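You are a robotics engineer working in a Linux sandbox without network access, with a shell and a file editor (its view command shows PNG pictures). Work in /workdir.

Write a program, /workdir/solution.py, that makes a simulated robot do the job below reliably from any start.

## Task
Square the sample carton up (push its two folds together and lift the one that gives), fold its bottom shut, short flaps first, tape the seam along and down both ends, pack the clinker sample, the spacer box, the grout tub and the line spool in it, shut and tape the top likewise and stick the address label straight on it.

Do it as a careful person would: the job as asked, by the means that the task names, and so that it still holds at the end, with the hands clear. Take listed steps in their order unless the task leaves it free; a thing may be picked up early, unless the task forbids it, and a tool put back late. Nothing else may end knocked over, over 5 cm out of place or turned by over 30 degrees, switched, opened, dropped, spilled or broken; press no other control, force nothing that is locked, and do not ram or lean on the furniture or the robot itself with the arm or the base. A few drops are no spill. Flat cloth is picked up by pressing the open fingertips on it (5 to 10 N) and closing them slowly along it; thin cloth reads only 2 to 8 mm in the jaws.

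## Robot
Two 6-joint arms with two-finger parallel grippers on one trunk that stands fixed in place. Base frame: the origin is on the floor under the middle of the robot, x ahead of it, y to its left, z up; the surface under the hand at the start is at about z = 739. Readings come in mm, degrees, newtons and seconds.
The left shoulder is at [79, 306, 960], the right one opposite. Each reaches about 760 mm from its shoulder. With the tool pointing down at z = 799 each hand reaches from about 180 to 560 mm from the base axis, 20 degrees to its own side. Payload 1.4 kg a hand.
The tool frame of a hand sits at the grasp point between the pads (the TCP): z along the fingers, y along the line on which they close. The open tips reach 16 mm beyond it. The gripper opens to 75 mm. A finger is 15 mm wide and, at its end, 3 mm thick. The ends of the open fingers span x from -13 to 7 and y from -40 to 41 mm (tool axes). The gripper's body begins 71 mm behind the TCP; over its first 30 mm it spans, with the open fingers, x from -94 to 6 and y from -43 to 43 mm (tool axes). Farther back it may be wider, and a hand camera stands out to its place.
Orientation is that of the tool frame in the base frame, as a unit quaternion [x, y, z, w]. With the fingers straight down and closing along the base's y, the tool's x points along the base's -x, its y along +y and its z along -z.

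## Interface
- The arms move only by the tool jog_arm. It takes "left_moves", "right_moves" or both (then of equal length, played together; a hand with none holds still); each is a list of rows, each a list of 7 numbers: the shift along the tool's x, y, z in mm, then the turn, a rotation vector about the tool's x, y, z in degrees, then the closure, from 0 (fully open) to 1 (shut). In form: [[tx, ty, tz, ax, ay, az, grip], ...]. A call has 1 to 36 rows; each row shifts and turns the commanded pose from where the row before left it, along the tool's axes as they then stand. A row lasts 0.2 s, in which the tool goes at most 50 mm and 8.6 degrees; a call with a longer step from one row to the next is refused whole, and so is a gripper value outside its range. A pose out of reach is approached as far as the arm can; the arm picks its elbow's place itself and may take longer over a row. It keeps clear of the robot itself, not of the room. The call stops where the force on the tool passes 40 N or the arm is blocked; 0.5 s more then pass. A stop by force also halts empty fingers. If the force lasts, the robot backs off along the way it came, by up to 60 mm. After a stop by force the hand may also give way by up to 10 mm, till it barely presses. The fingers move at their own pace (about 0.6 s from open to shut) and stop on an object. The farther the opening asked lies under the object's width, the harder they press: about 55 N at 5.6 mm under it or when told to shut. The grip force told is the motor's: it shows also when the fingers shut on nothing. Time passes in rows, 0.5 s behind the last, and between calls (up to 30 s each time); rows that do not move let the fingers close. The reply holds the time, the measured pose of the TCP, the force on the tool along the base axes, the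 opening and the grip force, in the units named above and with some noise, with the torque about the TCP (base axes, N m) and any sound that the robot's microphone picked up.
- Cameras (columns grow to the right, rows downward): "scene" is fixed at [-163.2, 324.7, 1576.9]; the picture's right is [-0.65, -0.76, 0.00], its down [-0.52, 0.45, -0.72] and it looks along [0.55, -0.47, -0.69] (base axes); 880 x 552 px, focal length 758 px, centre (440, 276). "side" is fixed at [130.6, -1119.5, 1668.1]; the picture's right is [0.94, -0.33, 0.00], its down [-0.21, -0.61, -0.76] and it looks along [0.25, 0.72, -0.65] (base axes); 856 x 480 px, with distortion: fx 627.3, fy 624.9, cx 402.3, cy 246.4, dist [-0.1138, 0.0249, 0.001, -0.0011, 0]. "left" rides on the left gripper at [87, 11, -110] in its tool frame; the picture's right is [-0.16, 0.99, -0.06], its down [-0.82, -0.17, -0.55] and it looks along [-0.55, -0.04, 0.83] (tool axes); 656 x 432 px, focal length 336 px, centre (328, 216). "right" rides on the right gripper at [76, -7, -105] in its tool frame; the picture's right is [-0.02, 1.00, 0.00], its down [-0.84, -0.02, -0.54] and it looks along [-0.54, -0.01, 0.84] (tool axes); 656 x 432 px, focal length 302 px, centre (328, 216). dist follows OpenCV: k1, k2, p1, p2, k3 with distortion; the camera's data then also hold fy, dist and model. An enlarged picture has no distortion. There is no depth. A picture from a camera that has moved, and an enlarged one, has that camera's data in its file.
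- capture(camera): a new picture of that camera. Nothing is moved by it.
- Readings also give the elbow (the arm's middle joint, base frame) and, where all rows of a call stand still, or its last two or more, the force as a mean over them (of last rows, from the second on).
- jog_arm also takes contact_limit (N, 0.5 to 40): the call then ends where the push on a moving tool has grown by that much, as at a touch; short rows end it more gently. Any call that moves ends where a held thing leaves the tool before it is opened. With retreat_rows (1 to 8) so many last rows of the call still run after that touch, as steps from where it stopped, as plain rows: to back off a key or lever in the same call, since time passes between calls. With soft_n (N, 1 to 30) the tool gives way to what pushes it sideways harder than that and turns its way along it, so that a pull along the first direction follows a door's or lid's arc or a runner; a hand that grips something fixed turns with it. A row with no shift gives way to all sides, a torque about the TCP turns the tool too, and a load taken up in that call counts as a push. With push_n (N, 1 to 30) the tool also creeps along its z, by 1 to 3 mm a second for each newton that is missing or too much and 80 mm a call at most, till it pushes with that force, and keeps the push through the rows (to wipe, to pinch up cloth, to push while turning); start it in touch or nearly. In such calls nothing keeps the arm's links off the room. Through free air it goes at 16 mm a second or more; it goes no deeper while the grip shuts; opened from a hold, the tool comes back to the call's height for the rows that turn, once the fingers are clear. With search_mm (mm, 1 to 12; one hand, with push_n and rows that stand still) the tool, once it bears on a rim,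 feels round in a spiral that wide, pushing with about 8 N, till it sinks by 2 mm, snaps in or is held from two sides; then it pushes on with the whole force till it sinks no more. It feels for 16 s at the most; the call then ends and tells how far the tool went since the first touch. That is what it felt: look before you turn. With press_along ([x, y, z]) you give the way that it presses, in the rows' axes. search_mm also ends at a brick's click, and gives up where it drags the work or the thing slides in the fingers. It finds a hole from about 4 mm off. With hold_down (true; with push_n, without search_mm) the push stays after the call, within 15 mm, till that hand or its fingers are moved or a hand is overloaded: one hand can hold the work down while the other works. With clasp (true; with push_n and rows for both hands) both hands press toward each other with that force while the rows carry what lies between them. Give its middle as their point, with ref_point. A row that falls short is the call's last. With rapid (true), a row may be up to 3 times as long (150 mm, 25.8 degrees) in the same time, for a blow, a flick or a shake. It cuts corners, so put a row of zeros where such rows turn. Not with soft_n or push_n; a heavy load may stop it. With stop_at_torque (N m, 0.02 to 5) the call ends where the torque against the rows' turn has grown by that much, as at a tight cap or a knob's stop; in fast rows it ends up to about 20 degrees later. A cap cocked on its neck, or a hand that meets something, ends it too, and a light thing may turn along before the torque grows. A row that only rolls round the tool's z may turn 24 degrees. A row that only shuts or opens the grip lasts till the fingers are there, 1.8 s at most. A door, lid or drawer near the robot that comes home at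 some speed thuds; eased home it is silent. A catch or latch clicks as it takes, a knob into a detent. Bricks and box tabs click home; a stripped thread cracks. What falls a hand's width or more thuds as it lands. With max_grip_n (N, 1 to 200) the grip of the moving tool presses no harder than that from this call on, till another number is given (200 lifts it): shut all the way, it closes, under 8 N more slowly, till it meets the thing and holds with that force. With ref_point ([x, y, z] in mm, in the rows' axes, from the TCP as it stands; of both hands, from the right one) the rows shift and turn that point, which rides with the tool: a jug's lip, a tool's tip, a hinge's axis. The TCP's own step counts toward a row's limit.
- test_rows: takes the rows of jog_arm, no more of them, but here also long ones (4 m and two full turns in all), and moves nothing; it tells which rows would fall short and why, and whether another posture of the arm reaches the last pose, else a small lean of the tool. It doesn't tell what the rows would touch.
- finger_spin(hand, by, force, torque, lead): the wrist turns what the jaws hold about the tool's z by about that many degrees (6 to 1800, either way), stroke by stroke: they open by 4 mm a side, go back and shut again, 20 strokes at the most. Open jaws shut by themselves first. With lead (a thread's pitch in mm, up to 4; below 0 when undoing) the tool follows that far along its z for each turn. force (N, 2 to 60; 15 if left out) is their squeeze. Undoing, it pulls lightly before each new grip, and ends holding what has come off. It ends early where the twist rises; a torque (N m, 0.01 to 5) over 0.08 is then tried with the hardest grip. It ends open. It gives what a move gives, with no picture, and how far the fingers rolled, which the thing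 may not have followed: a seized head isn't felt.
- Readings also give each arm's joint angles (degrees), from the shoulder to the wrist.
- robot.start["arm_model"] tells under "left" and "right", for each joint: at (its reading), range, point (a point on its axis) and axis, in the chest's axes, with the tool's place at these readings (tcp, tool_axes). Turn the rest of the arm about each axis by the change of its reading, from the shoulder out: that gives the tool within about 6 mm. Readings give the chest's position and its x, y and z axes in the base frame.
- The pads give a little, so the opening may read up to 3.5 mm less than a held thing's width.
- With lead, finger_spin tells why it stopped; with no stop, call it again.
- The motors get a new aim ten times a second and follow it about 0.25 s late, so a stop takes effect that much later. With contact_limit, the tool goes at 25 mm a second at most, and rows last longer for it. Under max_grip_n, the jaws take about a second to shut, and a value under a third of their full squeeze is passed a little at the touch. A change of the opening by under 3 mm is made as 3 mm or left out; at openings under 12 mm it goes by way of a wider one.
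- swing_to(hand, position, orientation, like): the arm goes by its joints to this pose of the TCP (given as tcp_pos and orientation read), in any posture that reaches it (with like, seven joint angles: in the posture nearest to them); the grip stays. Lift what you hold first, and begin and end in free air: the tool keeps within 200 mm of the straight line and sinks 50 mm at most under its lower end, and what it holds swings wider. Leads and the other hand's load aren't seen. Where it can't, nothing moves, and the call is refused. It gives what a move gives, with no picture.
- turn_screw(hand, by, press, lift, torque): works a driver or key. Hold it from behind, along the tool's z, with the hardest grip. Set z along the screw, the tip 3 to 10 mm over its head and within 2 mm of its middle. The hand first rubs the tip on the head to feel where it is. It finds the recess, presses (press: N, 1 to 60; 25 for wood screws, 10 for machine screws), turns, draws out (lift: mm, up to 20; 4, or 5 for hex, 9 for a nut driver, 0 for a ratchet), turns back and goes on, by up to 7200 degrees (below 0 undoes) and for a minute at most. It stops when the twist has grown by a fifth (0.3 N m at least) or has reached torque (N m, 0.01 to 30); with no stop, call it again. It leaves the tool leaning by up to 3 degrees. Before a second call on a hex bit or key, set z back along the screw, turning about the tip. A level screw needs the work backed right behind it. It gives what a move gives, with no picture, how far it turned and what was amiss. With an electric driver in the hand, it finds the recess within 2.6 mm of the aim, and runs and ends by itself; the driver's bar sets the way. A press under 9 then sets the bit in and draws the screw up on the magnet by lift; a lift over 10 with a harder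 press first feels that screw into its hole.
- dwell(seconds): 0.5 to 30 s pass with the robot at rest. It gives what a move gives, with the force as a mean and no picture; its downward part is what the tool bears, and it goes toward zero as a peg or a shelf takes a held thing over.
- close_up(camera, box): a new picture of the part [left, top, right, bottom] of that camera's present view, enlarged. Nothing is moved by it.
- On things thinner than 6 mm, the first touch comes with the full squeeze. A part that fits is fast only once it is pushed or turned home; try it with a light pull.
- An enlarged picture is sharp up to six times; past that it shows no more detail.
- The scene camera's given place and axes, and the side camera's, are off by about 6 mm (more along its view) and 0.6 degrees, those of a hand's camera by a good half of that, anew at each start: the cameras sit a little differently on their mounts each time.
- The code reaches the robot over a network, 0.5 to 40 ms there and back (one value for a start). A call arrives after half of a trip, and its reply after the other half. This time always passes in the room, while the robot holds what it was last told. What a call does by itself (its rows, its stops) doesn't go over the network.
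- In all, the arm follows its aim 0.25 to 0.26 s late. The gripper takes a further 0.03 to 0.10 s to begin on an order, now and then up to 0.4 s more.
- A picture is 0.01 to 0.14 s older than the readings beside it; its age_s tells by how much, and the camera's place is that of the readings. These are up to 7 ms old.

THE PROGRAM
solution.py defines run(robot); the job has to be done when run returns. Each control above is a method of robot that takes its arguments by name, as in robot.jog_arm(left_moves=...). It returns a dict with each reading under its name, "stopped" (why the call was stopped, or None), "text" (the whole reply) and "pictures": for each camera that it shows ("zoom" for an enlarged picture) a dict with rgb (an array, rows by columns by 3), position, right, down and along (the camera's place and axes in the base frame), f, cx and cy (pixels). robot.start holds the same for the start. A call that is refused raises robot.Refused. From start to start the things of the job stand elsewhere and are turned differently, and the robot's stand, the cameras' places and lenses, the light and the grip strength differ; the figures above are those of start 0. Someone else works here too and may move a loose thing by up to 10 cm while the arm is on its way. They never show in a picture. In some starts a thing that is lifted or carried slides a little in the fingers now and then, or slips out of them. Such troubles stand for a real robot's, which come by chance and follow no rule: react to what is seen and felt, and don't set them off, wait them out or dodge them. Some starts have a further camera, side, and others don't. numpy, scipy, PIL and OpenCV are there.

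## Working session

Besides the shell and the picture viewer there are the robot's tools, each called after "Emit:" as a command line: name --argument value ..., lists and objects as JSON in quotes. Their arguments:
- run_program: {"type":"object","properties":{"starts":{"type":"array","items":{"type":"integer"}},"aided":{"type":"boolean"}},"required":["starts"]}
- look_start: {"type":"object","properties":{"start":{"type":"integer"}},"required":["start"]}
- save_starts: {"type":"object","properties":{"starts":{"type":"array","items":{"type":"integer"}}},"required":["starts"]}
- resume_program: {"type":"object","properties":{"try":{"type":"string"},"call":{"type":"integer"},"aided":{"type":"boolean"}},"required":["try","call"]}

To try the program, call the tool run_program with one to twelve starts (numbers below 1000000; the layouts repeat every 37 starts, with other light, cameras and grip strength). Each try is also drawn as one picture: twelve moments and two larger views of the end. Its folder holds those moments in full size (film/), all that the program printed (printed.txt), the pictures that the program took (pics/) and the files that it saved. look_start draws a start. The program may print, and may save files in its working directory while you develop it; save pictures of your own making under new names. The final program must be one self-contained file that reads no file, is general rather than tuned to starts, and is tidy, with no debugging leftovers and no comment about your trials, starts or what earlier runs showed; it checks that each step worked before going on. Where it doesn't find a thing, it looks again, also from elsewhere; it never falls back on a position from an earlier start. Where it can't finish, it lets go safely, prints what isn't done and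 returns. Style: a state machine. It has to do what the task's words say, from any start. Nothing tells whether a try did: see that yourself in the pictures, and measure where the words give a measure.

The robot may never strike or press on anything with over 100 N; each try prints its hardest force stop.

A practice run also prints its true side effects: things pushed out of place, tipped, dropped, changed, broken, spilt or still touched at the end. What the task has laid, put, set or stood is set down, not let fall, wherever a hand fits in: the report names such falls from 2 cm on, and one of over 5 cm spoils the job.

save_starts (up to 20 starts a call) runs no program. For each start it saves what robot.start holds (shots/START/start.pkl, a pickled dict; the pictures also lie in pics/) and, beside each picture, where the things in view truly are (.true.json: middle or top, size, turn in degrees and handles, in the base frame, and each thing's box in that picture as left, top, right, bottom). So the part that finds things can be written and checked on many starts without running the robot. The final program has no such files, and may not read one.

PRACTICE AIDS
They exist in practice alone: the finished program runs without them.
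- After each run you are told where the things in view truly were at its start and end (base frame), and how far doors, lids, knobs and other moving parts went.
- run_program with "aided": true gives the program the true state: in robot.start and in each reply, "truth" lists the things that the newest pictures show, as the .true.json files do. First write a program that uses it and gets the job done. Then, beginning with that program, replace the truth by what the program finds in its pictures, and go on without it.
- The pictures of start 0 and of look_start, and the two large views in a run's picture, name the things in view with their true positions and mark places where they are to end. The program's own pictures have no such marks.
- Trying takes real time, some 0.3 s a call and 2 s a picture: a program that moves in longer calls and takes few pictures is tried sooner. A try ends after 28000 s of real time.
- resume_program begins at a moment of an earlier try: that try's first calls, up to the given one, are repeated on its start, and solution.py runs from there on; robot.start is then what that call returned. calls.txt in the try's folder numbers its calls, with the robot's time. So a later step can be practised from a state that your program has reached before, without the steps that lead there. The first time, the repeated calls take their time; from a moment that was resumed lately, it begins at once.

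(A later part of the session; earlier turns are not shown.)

```bash
cd /workdir && ls && wc -l src/*.py
```

```text
__pycache__
exp
old
pics
runs
shots
solution.py
src
start0
tmp
tools
   136 src/a_base.py
   204 src/b_arm.py
    63 src/c_view.py
   294 src/d_rig.py
   135 src/e_calib.py
   156 src/f_find.py
    99 src/g_things.py
   212 src/h_poses.py
   208 src/i_scene.py
   192 src/j_porter.py
   129 src/j_squaring.py
   670 src/k_job.py
  2498 total
```

```bash
cd /workdir && cat src/j_porter.py
```

```text
# ---------------------------------------------------------------- carrying things

Handling = collections.namedtuple("Handling", "width squeeze weight centre balls grips turns leans")
Transfer = collections.namedtuple("Transfer", "name hand grip take put goal site margin")
Site = collections.namedtuple("Site", "places floor descent play enough", defaults=(0.0, (70 * Z, 20 * Z), 10.0, 14.0))
Site.__doc__ = """Where a thing may be set down: places (x, y, yaw), their height, the way down, the jaws' play, the room asked."""
LOADS = {"clinker sample": (30, 2.5), "grout tub": (12, 0.8), "line spool": (15, 0.5), "spacer box": (10, 0.5)}  # squeeze, weight
REST = {"left": pose((260, 400, 210), pointing(20)), "right": pose((210, -490, 210), pointing(-50))}
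WORKING_GRIP = pose((-86, HANDLE[1], 28), pointing(0, 10, 180))


def outline(blocks, spacing=14):
    """Small balls along the edges of blocks."""
    points = np.vstack([apply(block.frame, edge_marks(block, spacing)[0] * block.half) for block in blocks])
    return np.column_stack([points, np.ones(len(points))])


def handling(name, place):
    """How a thing is held; its centre, its balls and the grips (tool poses) are given from under its middle."""
    if name == GUN:
        grips = [WORKING_GRIP, *(pose((x, HANDLE[1], 28), pointing(0, tilt)) for x, tilt in ((-92, 30), (-86, 45), (-106, 15)))]
        return Handling(21, 200, 4.5, vec(-14, -10, 29), carried(pose(29 * Z), gun_balls()), grips, (0,), range(-25, 26, 5))
    width, height = place[-2:]
    tilts = (*sorted(range(-35, 36, 5), key=abs), 45, 55)
    grips = [pose((0, 0, max(height - 7, 22) + abs(tilt) / 9), pointing(0, tilt)) for tilt in tilts]
    return Handling(width, *LOADS[name], height / 2 * Z, outline(KINDS[name].shape(0, 0, 0, *place[3:])[:1]), grips,
                    range(0, 360, 15 if len(place) == 5 else 180), range(-10, 11, 5))


class Porter:
    """Takes loose things up and sets them down."""

    def __init__(self, rig, scene):
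        self.rig, self.scene, self.under_way = rig, scene, None

    def stance(self, hand, name, grip, site, others=()):
        """The best tool pose for holding a thing by a grip at one of a site's places, that place, and its margin."""
        how, blocks = handling(name, self.scene.places[name]), [*self.rig.obstacles("backdrop", name), *others]

        def tools():
            for lean, place, turn in itertools.product(sorted(how.leans, key=abs), site.places, how.turns):
                yield placed(*place[:2], place[2] + turn, site.floor) @ about(grip[:3, 3], lean * X) @ grip, place, lean

        def score(option):
            tool, _, lean = option
            margin = site.enough + 4
            for ups in ((0 * Z, *site.descent), np.linspace(*site.descent[:2], 5)[1:-1]):
                if margin > -3:
                    margin = min(margin, hand.margin([shifted(tool, up) for up in ups], blocks, how.width + site.play))
            return margin - abs(lean) * site.enough / 70

        (tool, place, _), margin = best_of(tools(), score, site.enough)
        return tool, place, margin

    def pick_up(self, hand, name, grip, place, others=()):
        return self.stance(hand, name, grip, Site([place]), others)

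    def plan(self, name, hands, site, grips=None):
        """The best way for one of the hands to bring a thing to a site."""
        place = self.scene.places[name]

        def transfers():
            for hand, grip in itertools.product(hands, grips or handling(name, place).grips):
                take, _, first = self.pick_up(hand, name, grip, place)
                put, goal, second = self.stance(hand, name, grip, site) if first > -3 else (None, None, first)
                yield Transfer(name, hand, grip, take, put, goal, site, min(first, second))

        return best_of(transfers(), lambda transfer: transfer.margin, site.enough)[0]

    def approach(self, name, planner):
        """Bring a hand over a thing, look again, and plan anew for as long as the thing turns out to lie elsewhere."""
        for _ in range(4):
            transfer, before = planner(), self.scene.places[name]
            if transfer.margin < -3:
                raise Trouble(f"no hand can get at the {name}")
            hand = transfer.hand
            hand.travel(shifted(transfer.take, 70 * Z), 75)
            hand.settle()
            if self.scene.locate(name, hand) < 6:
                now = self.scene.places[name]
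                turn = wrap(now[2] - before[2], 180) if len(KINDS[name].yaws) > 1 else 0
                take = placed(*now[:2], turn) @ inverse(placed(*before[:2], 0)) @ transfer.take
                if gap(hand.tool, take)[0] > 80:
                    hand.travel(shifted(take, 70 * Z))
                return transfer._replace(take=take)
        raise Trouble(f"the {name} does not stay in its place")

    def take(self, transfer):
        """Lift a thing and return the transfer as it then stands: leaning fingers may hold it level, by two opposite edges."""
        name, hand, grip, tool = transfer[:4]
        how, slant = handling(name, self.scene.places[name]), abs(tool[2, 1])
        hand.jaws = opening = min(75, how.width + 18 + 30 * slant)
        hand.move(shifted(tool, 45 * Z), step=8)
        hand.settle()
        hand.move(tool, step=10)
        hand.settle()
        hand.grip(0, how.squeeze, hold=3)
        if not -7 < hand.width - how.width < 7 + 20 * slant:
            hand.grip(opening)
            hand.move(shifted(tool, 70 * Z), step=15)
            raise Trouble(f"the {hand.side} hand did not get the {name}")
        if hand.width - how.width > 5:
            grip = inverse(placed(*self.scene.places[name][:3])) @ tool
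            put, goal, _ = self.stance(hand, name, grip, transfer.site)
            transfer = transfer._replace(grip=grip, put=put, goal=goal)
        del self.rig.things[name]
        self.under_way = transfer
        self.hold(name, hand, grip)
        hand.move(shifted(tool, 70 * Z), step=12)
        return transfer

    def hold(self, name, hand, grip):
        how = handling(name, self.scene.places[name])
        hand.carry(carried(inverse(grip), how.balls), how.weight, apply(inverse(grip), how.centre))

    def true_grip(self, transfer):
        """The grip as the cameras show it, for a thing may slide in the fingers."""
        name, hand, grip = transfer[:3]
        blocks, tool = KINDS[name].shape(0, 0, 0, *self.scene.places[name][3:]), hand.tool

        def slid(*slip):
            return grip @ pose(slip[:3], rot(slip[3:]))

        def shape(*slip):
            return [block.moved(tool @ inverse(slid(*slip))) for block in blocks]

        hand.carry()
        views, others = self.scene.glance((tool @ inverse(grip))[:3, 3], 200), self.rig.obstacles("bench", "backdrop")
        fits = (fit(shape, vec(-slide, 0, 0, 0, 0, 0), (6, 1, 4, 0.5, 4, 0.5), views, others) for slide in range(0, 91, 15))
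        (slip, _), quality = best_of(fits, lambda result: result[1], 0.42)
        seen_slip(self, name, slip, quality, views, [block.moved(tool @ inverse(slid(*slip))) for block in blocks], hand, grip)
        grip = slid(*slip) if quality > 0.3 else grip
        self.hold(name, hand, grip)
        return grip

    def put(self, transfer, slack=16):
        """Set a thing down and let go, unless it comes to rest more than the slack above its place."""
        name, hand, site = transfer.name, transfer.hand, transfer.site
        load = carried(transfer.put, hand.load)
        tool = shifted(transfer.put, (site.floor - 1 - (load[:, 2] - load[:, 3]).min()) * Z)
        way = [shifted(tool, up) for up in site.descent]
        hand.travel(way[0], step=25)
        for stop in way[1:]:
            hand.move(stop, step=15)
            hand.settle()
        hand.move(tool, step=6, hold=1)
        if hand.tool[2, 3] > tool[2, 3] + slack:
            raise Trouble(f"something is in the way of the {name}")
        hand.carry()
        hand.move(tool, step=5)
        hand.grip(hand.width + 11, hold=2)
        self.scene.note(name, (*transfer.goal[:3], *self.scene.places[name][3:]), site.floor)
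        self.under_way = None
        hand.move(*way[::-1], step=15)

    def break_off(self):
        """Put a thing that is under way back where it lay, or look for it if it has slipped out."""
        transfer = self.under_way
        name, hand, place = transfer.name, transfer.hand, self.scene.places[transfer.name]
        if hand.width > handling(name, place).width - 8:
            self.put(transfer._replace(put=transfer.take, goal=place, site=Site([place])), 42)
            return
        self.under_way = None
        hand.carry()
        below = hand.tool @ inverse(transfer.grip)
        self.scene.note(name, (*below[:2, 3], heading(below[:, 0]), *place[3:]))
        self.scene.locate(name, hand)

    def bring(self, name, hands, site):
        def planner():
            transfer = self.plan(name, hands, site)
            transfer.hand.other.travel(REST[transfer.hand.other.side])
            return transfer

        transfer = self.take(self.approach(name, planner))
        self.put(transfer)
        return transfer.hand

    def free_places(self, name, places, keep_out):
        """Those of the places (x, y, yaw) where a thing lies on the bench, clear of other things and of some balls."""
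        sizes, others = self.scene.places[name][3:], self.rig.obstacles("bench", "backdrop", name)
        balls, on_bench = handling(name, self.scene.places[name]).balls, inverse(self.scene.edge)
        known = carried(on_bench, outline(self.rig.obstacles("bench", "backdrop")))[:, 1]
        for room, place in itertools.product((20, 9), places):
            there = carried(placed(*place), balls)
            inward, along = carried(on_bench, there).T[:2]
            if 10 < inward.min() and inward.max() < 350 and known.min() < along.min() and along.max() < known.max() + 10:
                way_down = np.vstack([there + (0, 0, up, 0) for up in (0, 25, 50, 75)])
                if block_clearance(way_down, others) > room and block_clearance(keep_out, KINDS[name].shape(*place, *sizes)) > 10:
                    yield place
```

```bash
cd /workdir && cat src/k_job.py | sed -n 1,340p
```

```text
# ---------------------------------------------------------------- the job

WORK_PLACES = ((470, -225, 33), (485, -200, 35), (445, -250, 30))
HAND_OVER = vec(340, 20)
SLOTS = {"grout tub": (-12, -74), "line spool": (40, 72), "clinker sample": (-26, 22), "spacer box": (38, -8)}
STEPS = ("find the things", "square the carton up", "shut and tape the bottom", *(f"pack the {name}" for name in SLOTS),
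         "shut and tape the top", "stick the label on", "put the tape gun back")


def swept(frame, xs, ys):
    """Balls that cover a rectangle on the bench."""
    x, y = (np.linspace(low + 20, high - 20, int(high - low) // 30) for low, high in (xs, ys))
    return carried(frame, np.array([(*point, 20, 20) for point in itertools.product(x, y)]))


def work_space(place):
    """The part of the bench that the carton and the hands need at a work place."""
    return np.vstack([swept(placed(*place), (-115, 120), (-150, 150)), swept(placed(*place), (-85, 0), (-230, -150)),
                      swept(placed(*place), (-40, 40), (140, 200))])


class Job:
    """The state machine: each state is a method that does and checks one step and returns the next state."""

    def __init__(self, robot):
        self.rig = Rig(robot)
        self.left, self.right = self.rig.hands
        self.scene = Scene(self.rig)
        self.porter = Porter(self.rig, self.scene)
        self.work_place = self.gun_home = self.squaring = self.fork = self.twist = None
        self.to_do, self.rivals, self.pushes = list(STEPS), [], itertools.cycle(PUSHES)
        self.history, self.flaps_apart, self.strip = [], False, None

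    def run(self):
        state = self.survey
        while self.to_do and self.count(self.recover) < 7 and self.count(state) < 30:
            self.history.append((self.to_do[0], state))
            try:
                state = state()
            except Trouble as trouble:
                print(f"Trouble in trying to {self.to_do[0]}: {trouble}")
                state = self.recover
        for move in (self.let_go, *(functools.partial(hand.travel, REST[hand.side]) for hand in self.rig.hands)):
            with contextlib.suppress(Trouble):
                move()
        print("Not done: " + "; ".join(self.to_do) if self.to_do else "The carton is packed, taped and labelled.")

    def count(self, state, recent=0):
        """How often a state has been entered for the present step, at all or among some recent states."""
        return self.history[-recent:].count((self.to_do[0], state))

    def step_done(self):
        del self.to_do[0]
        return self.decide

    def decide(self):
        """Choose the state that suits the carton and the next step."""
        carton, step = self.scene.carton, self.to_do[0]
        if step == "square the carton up":
            return self.clear if carton.corner < 42 else self.step_done()
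        if carton.lying:
            return self.stand
        if self.strip:
            return self.check_tape
        if carton.corner < 76 and not carton.sealed and carton.flaps.max() < 20:
            return self.true_up
        if step.startswith(("shut", "pack")) and self.astray():
            return self.realign
        if step.startswith("pack") and not carton.sealed:
            return self.tip_over
        if carton.flaps[:2].min() < 10 and not self.flaps_apart:
            return self.spread
        if step == "shut and tape the bottom":
            return self.ready_gun
        if step == "stick the label on":
            return self.stick_label if len(self.left.load) else self.peel_label
        return {"shut and tape the top": self.fold_short, "put the tape gun back": self.tidy}.get(step, self.pack)

    def recover(self):
        """Free the hands and see how things stand."""
        self.let_go()
        if self.to_do[0] == "find the things":
            return self.survey
        carton = self.inspect(shift=14, turn=6, corner=8 * (not self.scene.carton.sealed), flaps=3, rivals=self.rivals)
        self.rivals = []
        if carton.corner < 8:
            self.scene.note(CARTON, carton.place)
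            self.find_flat_carton()
        if self.to_do[0].startswith("shut") and not carton.lying and not self.strip:
            self.scene.read_flaps()
        return self.decide

    # ---- shared moves

    def let_go(self):
        for hand in self.rig.hands[::-1]:
            hand.back_off()
        if self.porter.under_way:
            self.porter.break_off()

    def astray(self):
        """Whether the carton is too far off the work place; with its long flaps down, only once that may have made trouble."""
        carton = self.scene.carton
        miss = carton.place - self.work_place
        matters = carton.flaps[2:].min() < 45 or self.count(self.recover) > 0
        return matters and max(norm(miss[:2]) / 9, abs(miss[2]) / 2) > 1 + 0.3 * self.count(self.realign, 8)

    def watch(self, hand):
        """Stand by, looking at the carton."""
        post = self.scene.viewpoint(hand, self.scene.carton.frame[:3, 3], *((420, 50) if hand is self.right else (540, 0)))
        hand.travel(post, None if len(hand.load) else 75)

    def inspect(self, **doubts):
        for hand in self.rig.hands:
            self.watch(hand)
        self.right.move(self.right.aim)
        return self.follow(**doubts)

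    def follow(self, **doubts):
        if not self.scene.track(**doubts):
            raise Trouble("the carton is not as expected")
        return self.scene.carton

    def find_flat_carton(self):
        for hand in self.rig.hands:
            self.watch(hand)
        return self.scene.locate(CARTON, self.right)

    def park(self, name, keep_out, suits=None):
        """Bring an item to the free place nearest to where both hands reach, of those that suit."""
        upright, grips = Carton(*self.work_place, False, False).blocks(), handling(name, self.scene.places[name]).grips

        def stays_in_reach(place):
            return any(self.porter.pick_up(hand, name, grip, place, upright)[2] > 3 for grip in grips[::2] for hand in self.rig.hands)

        spots = sorted(itertools.product(range(240, 600, 15), range(-160, 440, 15)), key=lambda spot: norm(spot - HAND_OVER))
        places = ((*spot, yaw) for spot in spots for yaw in KINDS[name].yaws[::3])
        goals = list(itertools.islice(filter(suits or stays_in_reach, self.porter.free_places(name, places, keep_out)), 0, 24, 3))
        if not goals:
            raise Trouble(f"there is no room to set the {name} aside")
        hand = self.porter.bring(name, self.rig.hands, Site(goals))
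        self.scene.locate(name, hand)
        hand.travel(REST[hand.side])

    def shift_gun(self, places):
        goals = list(itertools.islice(places, 30))
        if not goals:
            raise Trouble("there is no room for the tape gun")
        self.scene.locate(GUN, self.porter.bring(GUN, [self.right], Site(goals)))

    # ---- states

    def survey(self):
        views = self.scene.survey()
        for name in KINDS:
            self.scene.find(name, views)
        for name in (CARTON, GUN, FEEDER, *LOADS):
            if name not in self.rig.things:
                self.scene.locate(name, self.right if name in (CARTON, GUN) else self.left)
        self.scene.review((CARTON, GUN, *LOADS))
        self.gun_home = self.scene.places[GUN]

        def merit(place):
            space = work_space(place)
            footing = apply(inverse(self.scene.edge) @ placed(*place), (-84, END, 0))[0]
            crowd = sum(block_clearance(space, self.rig.things[name]) < 0 for name in (*LOADS, GUN))
            return min(footing + 10, block_clearance(space, self.rig.things[FEEDER]), 20) - 3 * crowd

        self.work_place = max(WORK_PLACES, key=merit)
        return self.step_done()

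    def in_the_way(self, space):
        return [name for name in (*LOADS, GUN) if name in self.rig.things and block_clearance(space, self.rig.things[name]) < 5]

    def plan_squaring(self):
        """The plan for the nearest place at which the carton can be opened with the fewest things set aside."""
        here, going = self.scene.carton.place, self.in_the_way(work_space(self.work_place))
        loose = [block for name in (*LOADS, GUN) if name not in going for block in self.rig.things[name]]
        places = sorted(itertools.product(range(425, 540, 20), range(-320, -40, 20), (here[2], *range(-20, 31, 10))),
                        key=lambda place: norm((place - here) * (1, 1, 2)))
        places, draws = [place for place in places if norm((place - here) * (1, 1, 2)) > 14], self.count(self.draw)

        def plans():
            for place in [here] * int(here[0] > 405) + places:
                footing = apply(inverse(self.scene.edge) @ placed(*place), [(-50, 110, 0), (-50, -270, 0)])[:, 0].min()
                plan = Squaring(self.rig, place, loose) if footing > (0 if place is here else 12) else None
                if plan and (plan.margin > max(2 - 2 * draws, -3) if place is here else plan.margin > 2 and plan.allows_drawing(here)):
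                    yield plan

        return choose(itertools.islice(plans(), 15), lambda plan: -len(set(self.in_the_way(plan.space)) - set(going)),
                      "square the carton up", enough=-draws)

    def clear(self):
        """Set aside what lies where the hands or the carton have to go."""
        self.squaring = self.plan_squaring()
        keep_out = np.vstack([work_space(self.work_place), self.squaring.space])
        crowd = sorted(self.in_the_way(keep_out), key=lambda name: -self.scene.places[name][1])
        if not crowd:
            return self.square if self.squaring.place is self.scene.carton.place else self.draw
        if crowd[0] == GUN:
            shifts = itertools.product(range(-150, 61, 15), range(-150, 1, 15), range(-30, 31, 15))
            self.shift_gun(self.porter.free_places(GUN, self.scene.places[GUN] + sorted(shifts, key=norm), keep_out))
        else:
            self.park(crowd[0], keep_out)
        return self.clear

    def arrive(self, legs):
        """Bring hands (hand: legs) over the flat carton; tell whether it and the things round it still lie as they did."""
        for hand, way in legs.items():
            hand.travel(way["reach"][0], 0)
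        moved = self.scene.carton.corner < 8 and self.scene.review((CARTON, GUN, *LOADS))
        if moved:
            self.find_flat_carton()
        return not moved

    def draw(self):
        """Draw the flat carton to the place where it is to be opened."""
        goal, legs = self.squaring.place, self.squaring.drawing(self.scene.carton.place)
        if not legs or self.scene.carton.corner > 20:
            raise Trouble("there is no room to draw the carton")
        if not self.arrive(legs):
            return self.clear
        for hand, way in legs.items():
            hand.move(*way["reach"][1:], step=10)
        self.rig.move({hand: way["draw"] for hand, way in legs.items()}, step=9, hold=2)
        probe(self, 'drawn ' + ''.join(I((h.tool - h.aim.tool)[:3, 3]) for h in legs))
        self.rig.move({hand: way["leave"] for hand, way in legs.items()}, step=10)
        self.scene.note(CARTON, goal)
        self.find_flat_carton()
        print('  goal', I(goal))
        return self.clear

    def square(self):
        """Push the two folds together, lift the one that gives and lead it so far over that it springs back square."""
        plan, start, offsets = self.squaring, self.scene.carton.corner, []
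        if not self.arrive({hand: plan.legs(hand) for hand in self.rig.hands}):
            return self.clear
        for hand in self.rig.hands:
            _, near, on_bench = plan.legs(hand)["reach"]
            hand.move(near, step=15)
            hand.settle()
            hand.move(on_bench.tool, on_bench, step=5, hold=2)
            offsets.append((hand.tool - on_bench.tool)[2, 3] * Z)
        higher, harder = next(self.pushes) if start < 8 else (0, 0.6)
        near, stop = plan.legs(self.left, offsets[0])["aim"]
        self.left.move(near, step=5)
        self.left.settle()
        self.left.move(stop, hold=1)
        offsets = vec(*offsets) + (self.left.tool - stop.tool)[:3, 3] @ plan.folds[:3, 0] * X + [0 * Z, higher * Z]
        left, right = (plan.legs(hand, offset, harder, start) for hand, offset in zip(self.rig.hands, offsets))
        self.rivals = [plan.carton(corner) for corner in range(2, 93, 15)]
        self.right.move(*right["aim"], step=5)
        height = right["creep"][-1].tool[2, 3]
        for tolerance in np.linspace(0.7, 1.5, 8):
            right = plan.legs(self.right, offsets[1], harder, start)
            self.right.move(*right["creep"], step=5, hold=1)
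            error = self.right.tool[2, 3] - height
            print('  creep %.1f' % error)
            if abs(error) < tolerance:
                break
            offsets[1] -= 0.7 * error * Z
        for stop, push in zip(left["open"], right["open"]):
            self.rig.move({self.left: [stop], self.right: [push]}, step=6)
            excess = norm(apply(self.left.tool - self.right.tool, TIP)) - norm(apply(stop.tool - push.tool, TIP))
            seen_push(self, excess)
            if excess < -30:
                raise Trouble("a fingertip slid off its fold")
        probe(self, 'span %.1f' % excess)
        if excess > 5:
            self.rig.move({self.left: left["undo"], self.right: right["undo"]}, step=8)
            raise Trouble("neither fold gave")
        self.rig.move({self.left: left["rise"], self.right: right["rise"]}, step=9)
        self.scene.note_carton(plan.carton(90))
        if (self.right.aim.tool - self.right.tool)[2, 3] > 20:
            raise Trouble("a fingertip slid off its fold")
        self.left.move(*left["leave"], step=10)
        self.left.travel(REST["left"])
        self.right.move(*right["over"], step=9, hold=20)
        probe(self, 'over')
        self.right.move(*right["leave"], step=9)
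        if self.inspect(shift=10, turn=3, corner=8, rivals=self.rivals[3:6]).corner < 42:
            raise Trouble("the carton did not open")
        self.rivals = []
        return self.step_done()

    def stand(self):
        """Pinch the upper flap of the lying carton and roll the carton upright at the work place."""
        carton, space = self.scene.carton, work_space(self.work_place)
        self.scene.review(LOADS)
        for name in set(self.in_the_way(space)) - {GUN}:
            self.park(name, space)
        upright = Carton(*self.work_place, False, carton.sealed, carton.corner)
        self.rivals = [carton, upright]
        options = {self.right: ((20, 30, 40, 50), (0, 8, 16, 24), (0, 20, -20, 35, -35), (0, 40, -30), (0, 180)),
                   self.left: ((20, 30, 40), (0,), (45, 55), (55,), (0,))}
        ways = ((hand, raising(carton, upright, y, aside, roll, droop, lean))
                for hand in options for droop, lean, aside, y, roll in itertools.product(*options[hand]))

        def score(way):
            hand, path = way
            margin = hand.margin(path[:2], self.rig.obstacles("backdrop"), 75)
            return margin if margin < -3 else min(margin, hand.margin(path[2:], self.rig.obstacles("backdrop", CARTON), 50))

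        hand, path = choose(ways, score, "stand the carton up", enough=10)
        hand.other.travel(REST[hand.other.side])
        hand.travel(path[0], 75)
        hand.move(path[1], step=10)
        hand.settle()
        hand.grip(0, 10, hold=5)
        probe(self, 'light')
        hand.move(*path[2:5], step=10)
        self.pinch(hand, widest=15)
        hand.move(*path[5:-1], step=15, hold=2)
        hand.grip(50, hold=2)
        self.scene.note_carton(upright)
        hand.move(path[-1], step=12)
        self.flaps_apart = False
        self.inspect(shift=12, turn=5, corner=0 if carton.sealed else 10, flaps=4)
        self.rivals = []
        return self.decide

    def realign(self):
        """Bring the upright carton back to the work place."""
        carton = self.scene.carton
        goal = carton.moved(self.work_place)
        if carton.flaps[2:].min() < 45:
            self.tow(carton, goal)
        else:
            self.clasp(lambda hand: (shoving(hand, carton.frame, goal.frame, lean) for lean in (50, 65, 80, 35)), "shift the carton")
        self.scene.note_carton(goal)
        self.inspect(shift=10, turn=4, corner=0 if carton.sealed else 4, flaps=4)
        return self.decide

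    def tow(self, carton, goal):
        """Draw the carton by one of its long flaps."""
        blocks = self.rig.obstacles("backdrop", CARTON)
        drag = 0.5 * sum(weight for name, (_, weight) in LOADS.items() if f"pack the {name}" not in self.to_do)
        grips = ((self.right, 0, 0), (self.right, 0, 20), (self.right, -20, 35), (self.left, 20, 60), (self.right, -80, 55))
```

```bash
cd /workdir && cat src/k_job.py | sed -n 341,680p
```

```text
        ways = ((hand, towing(hand, carton.frame, goal.frame, drag, way, carton.flaps[k], *grip))
                for hand, *grip in grips for way, k in ((-1, FRONT), (1, BACK)) if carton.flaps[k] < 45)

        def score(way):
            hand, legs = way
            return min(hand.margin(whole(legs), blocks, 50), hand.margin(legs["reach"], carton.blocks()[:2], 50))

        hand, legs = choose(ways, score, "draw the carton to its place", 10)
        self.watch(hand.other)
        hand.reach(legs["reach"], 50)
        self.pinch(hand)
        hand.move(*legs["draw"], step=9, turn=4, hold=2)
        hand.grip(40, hold=2)
        hand.leave(legs["leave"])

    def clasp(self, ways, purpose):
        """Move the carton between both hands, each of which takes one of its ways."""
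        legs = {hand: hand.choose(ways(hand), purpose, 75) for hand in self.rig.hands[::-1]}
        for hand in legs:
            hand.reach(legs[hand]["reach"], 75)
        for leg in ("clasp", "lead", "leave"):
            self.rig.move({hand: way[leg] for hand, way in legs.items()}, step=9, turn=6, hold=2)
            probe(self, leg)

    def pinch(self, *hands, widest=6):
        for hand in hands:
            hand.jaws = 0
        self.rig.move({hand: [hand.aim] for hand in hands}, hold=3, max_grip_n=200.0)
        if not all(1.2 < hand.width < widest for hand in hands):
            raise Trouble("the fingers did not get the flap")

    def bend(self, targets):
        self.left.move(*targets, step=8, turn=5, hold=2)
        if not 1.2 < self.left.width < 8 or gap(self.left.tool, self.left.aim.tool)[0] > 20:
            raise Trouble("the flap does not follow the left hand")

    def unpinch(self, legs):
        self.left.jaws = 24
        self.left.move(*legs["open"], hold=2)
        self.left.leave(legs["leave"], 10)

    def gun_room(self, place):
        """How well the gun can be taken up for work from a place; a hand that has to lean far counts against it."""
        tool, _, room = self.porter.pick_up(self.right, GUN, WORKING_GRIP, place)
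        return room - 20 * (abs(tool[2, 1]) > 0.2)

    def ready_gun(self):
        """Turn the gun on the bench, if need be, so that the hand can take it the right way round."""
        here = self.scene.places[GUN]
        if self.gun_room(here) > 8:
            return self.fold_short
        turns = [turn for turn in range(-180, 180, 10) if -20 < wrap(here[2] + turn) < 130]
        shifts = itertools.product(range(-210, 121, 30), range(-180, 151, 30), turns)
        places = self.porter.free_places(GUN, here + sorted(shifts, key=norm), work_space(self.work_place))
        self.shift_gun(place for place in places if self.gun_room(place) > 14 and self.gun_room(place - 6 * Z) > 14)
        return self.ready_gun

    def lead_long_flaps(self, way, purpose):
        """Pinch a long flap with each hand and lead both through the legs of a way."""
        (left, right), carton = self.rig.hands, self.scene.carton
        grips = {left: ((20, 60), (10, 64), (10, 68), (50, 62)), right: ((-10, 10), (-10, 20), (-10, 30), (-40, 20))}
        legs = {hand: hand.choose((way(hand, carton, *grip) for grip in grips[hand]), purpose, 40) for hand in grips}

        def both(leg):
            return {hand: legs[hand][leg] for hand in legs}

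        for hand in legs:
            hand.reach(legs[hand]["reach"], 40)
        self.pinch(left, right)
        self.rig.move(both("press"), step=6, turn=4, hold=14)
        probe(self, 'apart')
        self.rig.move(both("ease"), step=8, hold=1)
        left.jaws = right.jaws = 30
        self.rig.move({hand: [hand.aim] for hand in legs}, hold=2)
        self.rig.move(both("leave"), step=12)

    def true_up(self):
        """Square up an upright carton that has sprung back too far."""
        self.lead_long_flaps(shearing, "true the carton up")
        self.scene.note_carton(Carton(*self.scene.carton.place, False, False, 86))
        self.watch(self.right)
        self.inspect(shift=10, turn=5, corner=8, flaps=4)
        return self.decide

    def spread(self):
        """Bend the long flaps apart, so that they stay clear of the short ones and of what is packed."""
        self.lead_long_flaps(spreading, "spread the flaps")
        self.scene.expect({FRONT: -8, BACK: -8})
        self.watch(self.right)
        self.inspect(shift=8, turn=3, corner=0 if self.scene.carton.sealed else 4, flaps=4)
        self.flaps_apart = True
        return self.decide

    def fold_short(self):
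        """Fold a short flap that still stands, so far down that it stays low."""
        hand, carton = self.right, self.scene.carton
        if carton.flaps[:2].min() > 58:
            return self.hold_shut if carton.flaps.min() > 72 else self.fold_long
        k = int(carton.flaps[1] <= 58)
        legs = hand.choose((short_fold(hand, carton.frame, 1 - 2 * k, carton.flaps[k], pitch) for pitch in (15, 20, 10, 30, 40)),
                           "fold a short flap", 40)
        self.watch(self.left)
        hand.reach(legs["reach"], 50)
        self.pinch(hand)
        hand.move(*legs["fold"], step=8, turn=5)
        for (*_, hand.jaws), aim in zip(UNPINCHING, legs["open"]):
            hand.move(aim, step=12, turn=7)
        hand.move(*legs["press"], step=8, hold=10)
        probe(self, 'pressed')
        hand.move(*legs["leave"], step=12)
        self.scene.expect({k: 70})
        if self.inspect(shift=10, turn=4, corner=4, flaps=3, unknown=[k]).flaps[k] < 10:
            self.flaps_apart = False
        return self.decide

    def fold_long(self):
        """Fold the long flaps with the left hand while the right one keeps down what is shut."""
        left, right = self.rig.hands
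        carton = self.scene.carton
        back, front = (left.choose((long_fold(left, carton.frame, way, carton.flaps[k], pitch) for pitch in (72, 78, 84, 90)),
                                   "fold a long flap", 40) for way, k in ((1, BACK), (-1, FRONT)))
        iron = right.choose((ironing(right, carton.frame, lean) for lean in (14, 20, 26, 32, 38)), "keep the short flaps down")
        keep = right.choose((keeping(right, carton.frame, lean) for lean in (0, 4, 8, 12, 16, 24)), "keep the long flaps down", 45)
        left.reach(back["reach"], 40)
        self.pinch(left)
        right.travel(iron["reach"][0], 0)
        if carton.flaps[2:].max() < 22:
            right.move(*iron["reach"][1:], step=12, hold=2)
            probe(self, 'iron')
            self.bend(back["begin"])
            right.move(*iron["leave"], step=20)
        self.bend(back["fold"])
        right.move(*keep["reach"], step=12)
        probe(self, 'back')
        self.unpinch(back)
        right.move(*keep["back"], step=8)
        self.scene.expect({LEFT: 90, RIGHT: 90, BACK: 90})
        left.reach(front["reach"], 40)
        self.pinch(left)
        self.bend(front["begin"])
        self.bend(front["fold"])
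        probe(self, 'front')
        right.move(*keep["lift"], step=10)
        right.jaws = 45
        right.move(*keep["spread"], step=8, hold=1)
        right.settle()
        right.move(*keep["both"], step=8, hold=1)
        probe(self, 'both')
        self.unpinch(front)
        probe(self, 'out')
        right.move(*keep["shut"], step=8, hold=1)
        probe(self, 'shut')
        self.scene.expect({FRONT: 90})
        return self.hold_shut

    def hold_shut(self):
        """Take both long flaps over with the left hand, so that the right one is free for the gun."""
        left, right = self.rig.hands
        box = self.follow(shift=10, corner=2).frame
        self.fork = left.choose((forking(left, box, pitch) for pitch in (45, 52, 60)), "hold the long flaps", 49, [right.aim])
        left.reach(self.fork["reach"], 49)
        for aim in self.fork["press"]:
            left.move(aim, step=10)
        right.leave([right.aim.tool, shifted(right.aim.tool, 15 * Z)])
        self.watch(right)
        if self.follow(unknown=(FRONT, BACK)).flaps.min() < 72:
            raise Trouble("the long flaps are not shut")
        self.scene.expect({FRONT: 90, BACK: 90})
        return self.tape

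    def tape(self):
        """Tape the seam from the right wall to the left one; halfway the left hand makes room and holds a corner."""
        left, right = self.rig.hands
        gun = self.porter.approach(GUN, lambda: self.porter.plan(GUN, [right], Site([self.scene.places[GUN]]), [WORKING_GRIP]))
        gun = self.porter.take(gun)
        skew = np.clip(0.7 * (self.work_place[2] - self.scene.carton.place[2]), -2, 4)
        right.travel(taping(right, self.scene.carton.frame, gun.grip, skew)["reach"][0], step=25)
        right.settle()
        box, grip = self.follow().frame, self.porter.true_grip(gun)
        legs = taping(right, box, grip, skew)
        holds = (pressing(left, box, spot, pointing(yaw, pitch, roll), 16)
                 for spot, pitch, yaw, roll in itertools.product(((64, 88), (70, 98)), (68, 75), (-122, -129), (-70, -50)))
        hold = left.choose(holds, "hold the carton for taping", 0, [aim for leg in list(legs)[4:] for aim in legs[leg]])
        right.move(legs["reach"][-1], step=15)
        right.settle()
        heard = right.move(*legs["stick"], step=8, hold=5)
        probe(self, 'stick')
        if "rip" not in heard and not any("rip" in right.move(aim, step=6, hold=3) for aim in legs["urge"]):
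            raise Trouble("the tape did not take")
        heard = right.move(*legs["begin"], step=6, turn=4)
        if gap(right.tool, right.aim.tool)[0] > 28:
            raise Trouble("the gun is caught")
        left.leave(self.fork["leave"])
        left.reach(hold["reach"], 0)
        for aim in hold["press"]:
            left.move(aim, step=10)
        heard += right.move(*legs["along"], step=7, turn=4)
        self.tape_end(box, grip, skew)
        self.strip = "broken" if "snap" in heard else "whole"
        right.move(*legs["leave"], step=15)
        left.leave(hold["leave"])
        left.travel(REST["left"])
        self.porter.put(gun._replace(put=gun.put @ inverse(gun.grip) @ self.porter.true_grip(gun)), 30)
        return self.check_tape

    def tape_end(self, box, grip, skew):
        """Roll over the left edge and down the wall, pulling harder where the gun stays behind, and cut the tape."""
        hand, roller, drag = self.right, apply(inverse(grip), ROLLER + 29 * Z), 0.4
        for leg, way in (("edge", box[:3, 1]), ("end", -Z)):
            hand.move(*taping(hand, box, grip, skew, drag)[leg], step=5, turn=4, hold=1)
            for _ in range(3):
                distance, force = hand.lag(roller, way)
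                probe(self, '%s lag %.0f' % (leg, distance))
                if distance < 4:
                    break
                drag = min(drag + force, 8)
                hand.move(taping(hand, box, grip, skew, drag)[leg][-1], step=7, turn=4, hold=1)
        for aim in taping(hand, box, grip, skew, drag)["cut"]:
            heard = hand.move(aim, step=8, turn=3, hold=1)
            probe(self, 'cut')
            if "snap" in heard:
                break

    def check_tape(self):
        """Look at the new strip, also from the right, where no fixed camera may see it."""
        wall = self.scene.carton.wall(RIGHT)
        view = self.scene.look(self.right, wall[:3, 3], 280, heading(-wall[:3, 0]) - self.right.bearing(wall[:3, 3]) - 15, 50)
        self.inspect()
        self.scene.views.append(view)
        strip, self.strip = self.strip, None
        if strip == "broken" or not all(self.scene.tape_shows()):
            raise Trouble("the tape does not lie along the seam and down both ends")
        return self.step_done()

    def tip_over(self):
        """Clasp the carton by its end walls and roll it onto its back, short of the feeder."""
        carton = self.scene.carton
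        x, y = carried(inverse(carton.frame), outline(self.rig.things[FEEDER])).T[:2]
        pull = np.clip(280 - x[y < 150].min(initial=999), 144, 180)
        leans = sorted(itertools.product((35, 50, 65, 80), (0, 10, 20, 30, 42)), key=lambda lean: lean[1] - lean[0])
        lying = Carton(*apply(carton.frame, (6, 22, 0))[:2], carton.place[2], True, True, carton.corner)
        self.rivals = [carton, lying]
        self.clasp(lambda hand: (tipping(hand, carton.frame, pull, *lean) for lean in leans), "tip the carton over")
        self.scene.note_carton(lying)
        self.inspect(shift=12, turn=5, flaps=3)
        return self.stand

    def pack(self):
        """Put the next item into its place in the carton, by way of the middle of the bench if it is out of reach."""
        name, carton = self.to_do[0].removeprefix("pack the "), self.scene.carton
        slot = carton.frame[:3, :2] @ SLOTS[name]
        site = Site([carton.place + slot + 90 * Z], 8.0, (200 * Z - slot / 3, 120 * Z, 48 * Z), -10.0, 6.0)
        hands = self.rig.hands[::-1]
        holds = sorted(((self.porter.stance(hand, name, grip, site)[2], hand, grip) for hand in hands
                        for grip in handling(name, self.scene.places[name]).grips), key=lambda hold: -min(hold[0], site.enough))
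        least = max(min(holds[0][0], 3) - 2 * self.count(self.pack), -3)

        def handy(place):
            return any(room > least + 1 and self.porter.pick_up(hand, name, grip, place)[2] > 5 for room, hand, grip in holds[:4])

        if self.porter.plan(name, hands, site).margin < least:
            self.park(name, outline(carton.blocks()), handy)
        self.porter.bring(name, hands, site)
        self.scene.track()
        return self.step_done()

    def peel_label(self):
        """Peel the label off the feeder, held so that it can be laid along the seam."""
        left, box = self.left, self.scene.carton.frame
        self.scene.look(left, vec(*self.scene.places[FEEDER][:2], 75), 280)
        self.scene.locate(FEEDER, left)
        twists = [rot(roll * Z) @ rot(aside * Y) for aside in (0, -20, 20, -40, 40) for roll in (-90, 90)]
        ways = ((peeling(left, self.scene.places[FEEDER], pitch, twist), twist) for twist in twists for pitch in (72, 80, 64, 56))

        def score(way):
            return min(left.margin(whole(way[0]), self.rig.obstacles("backdrop", FEEDER), 26),
                       left.margin(whole(laying(left, box, 64, way[1])), self.rig.obstacles("backdrop", CARTON), 0))

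        legs, self.twist = choose(ways, score, "take the label", 10)
        left.reach(legs["reach"], 26)
        left.grip(0, hold=3)
        left.carry(string_of_balls(30 * Z, 110 * Z, 35, 3))
        left.move(*legs["peel"], step=6)
        return self.stick_label

    def stick_label(self):
        """Lay the label beside the seam, hold it down while the left hand draws out, and dab it on."""
        left, right = self.rig.hands
        box = self.scene.carton.frame
        left.travel(laying(left, box, 64, self.twist)["reach"][0], step=20)
        left.carry()
        left.settle()
        self.scene.views = self.scene.glance(box[:3, 3], 260)
        held = self.scene.label_place(box @ HELD_LABEL, (5, 5, 5, 5, 2, 4))
        if not held:
            raise Trouble("the label is not in the left hand")
        spot = box @ placed(*LABEL, -held[2]) @ pose(-held[0] * X)
        lay = left.choose((laying(left, spot, pitch, self.twist) for pitch in (64, 58, 70)), "lay the label")
        left.move(*lay["reach"], *lay["lay"], step=6)
        left.settle()
        probe(self, 'laid', True)
        axes = choose((pointing(yaw, pitch, roll) for pitch in (20, 35) for yaw in (50, 0, 90) for roll in (50, 0, -50)),
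                      lambda axes: right.margin(whole(pressing(right, box, LABEL, axes, 0)), self.rig.obstacles("backdrop", CARTON), 0),
                      "press the label")
        press = pressing(right, box, (LABEL[0], -20), axes, 12)
        right.reach(press["reach"], 0)
        right.move(*press["press"], step=8)
        left.jaws = 15
        left.move(*lay["open"], hold=3)
        left.leave(lay["leave"], 7)
        self.watch(left)
        right.move(*press["leave"], step=12)
        for y in range(-50, 51, 20):
            right.move(*whole(pressing(right, box, (LABEL[0], y), axes, 6)), step=14)
        box = self.inspect().frame
        if not self.scene.label_shows():
            raise Trouble("the label is not on the carton")
        stuck = self.scene.label_place(box @ pose((*LABEL, TOP + 1)), (8, 8, 0, 0, 0, 4))
        if stuck and abs(stuck[2]) > 8:
            print(f"The label lies {abs(stuck[2]):.0f} degrees askew.")
        return self.step_done()

    def tidy(self):
        """Put the gun back where it lay."""
        miss = self.scene.places[GUN] - self.gun_home
        if norm(miss[:2]) < 25 and abs(wrap(miss[2])) < 12:
            return self.step_done()
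        shifts = itertools.product(range(-20, 21, 10), range(-20, 21, 10), (0, -8, 8))
        self.shift_gun(iter(self.gun_home + sorted(shifts, key=norm)))
        return self.tidy
```

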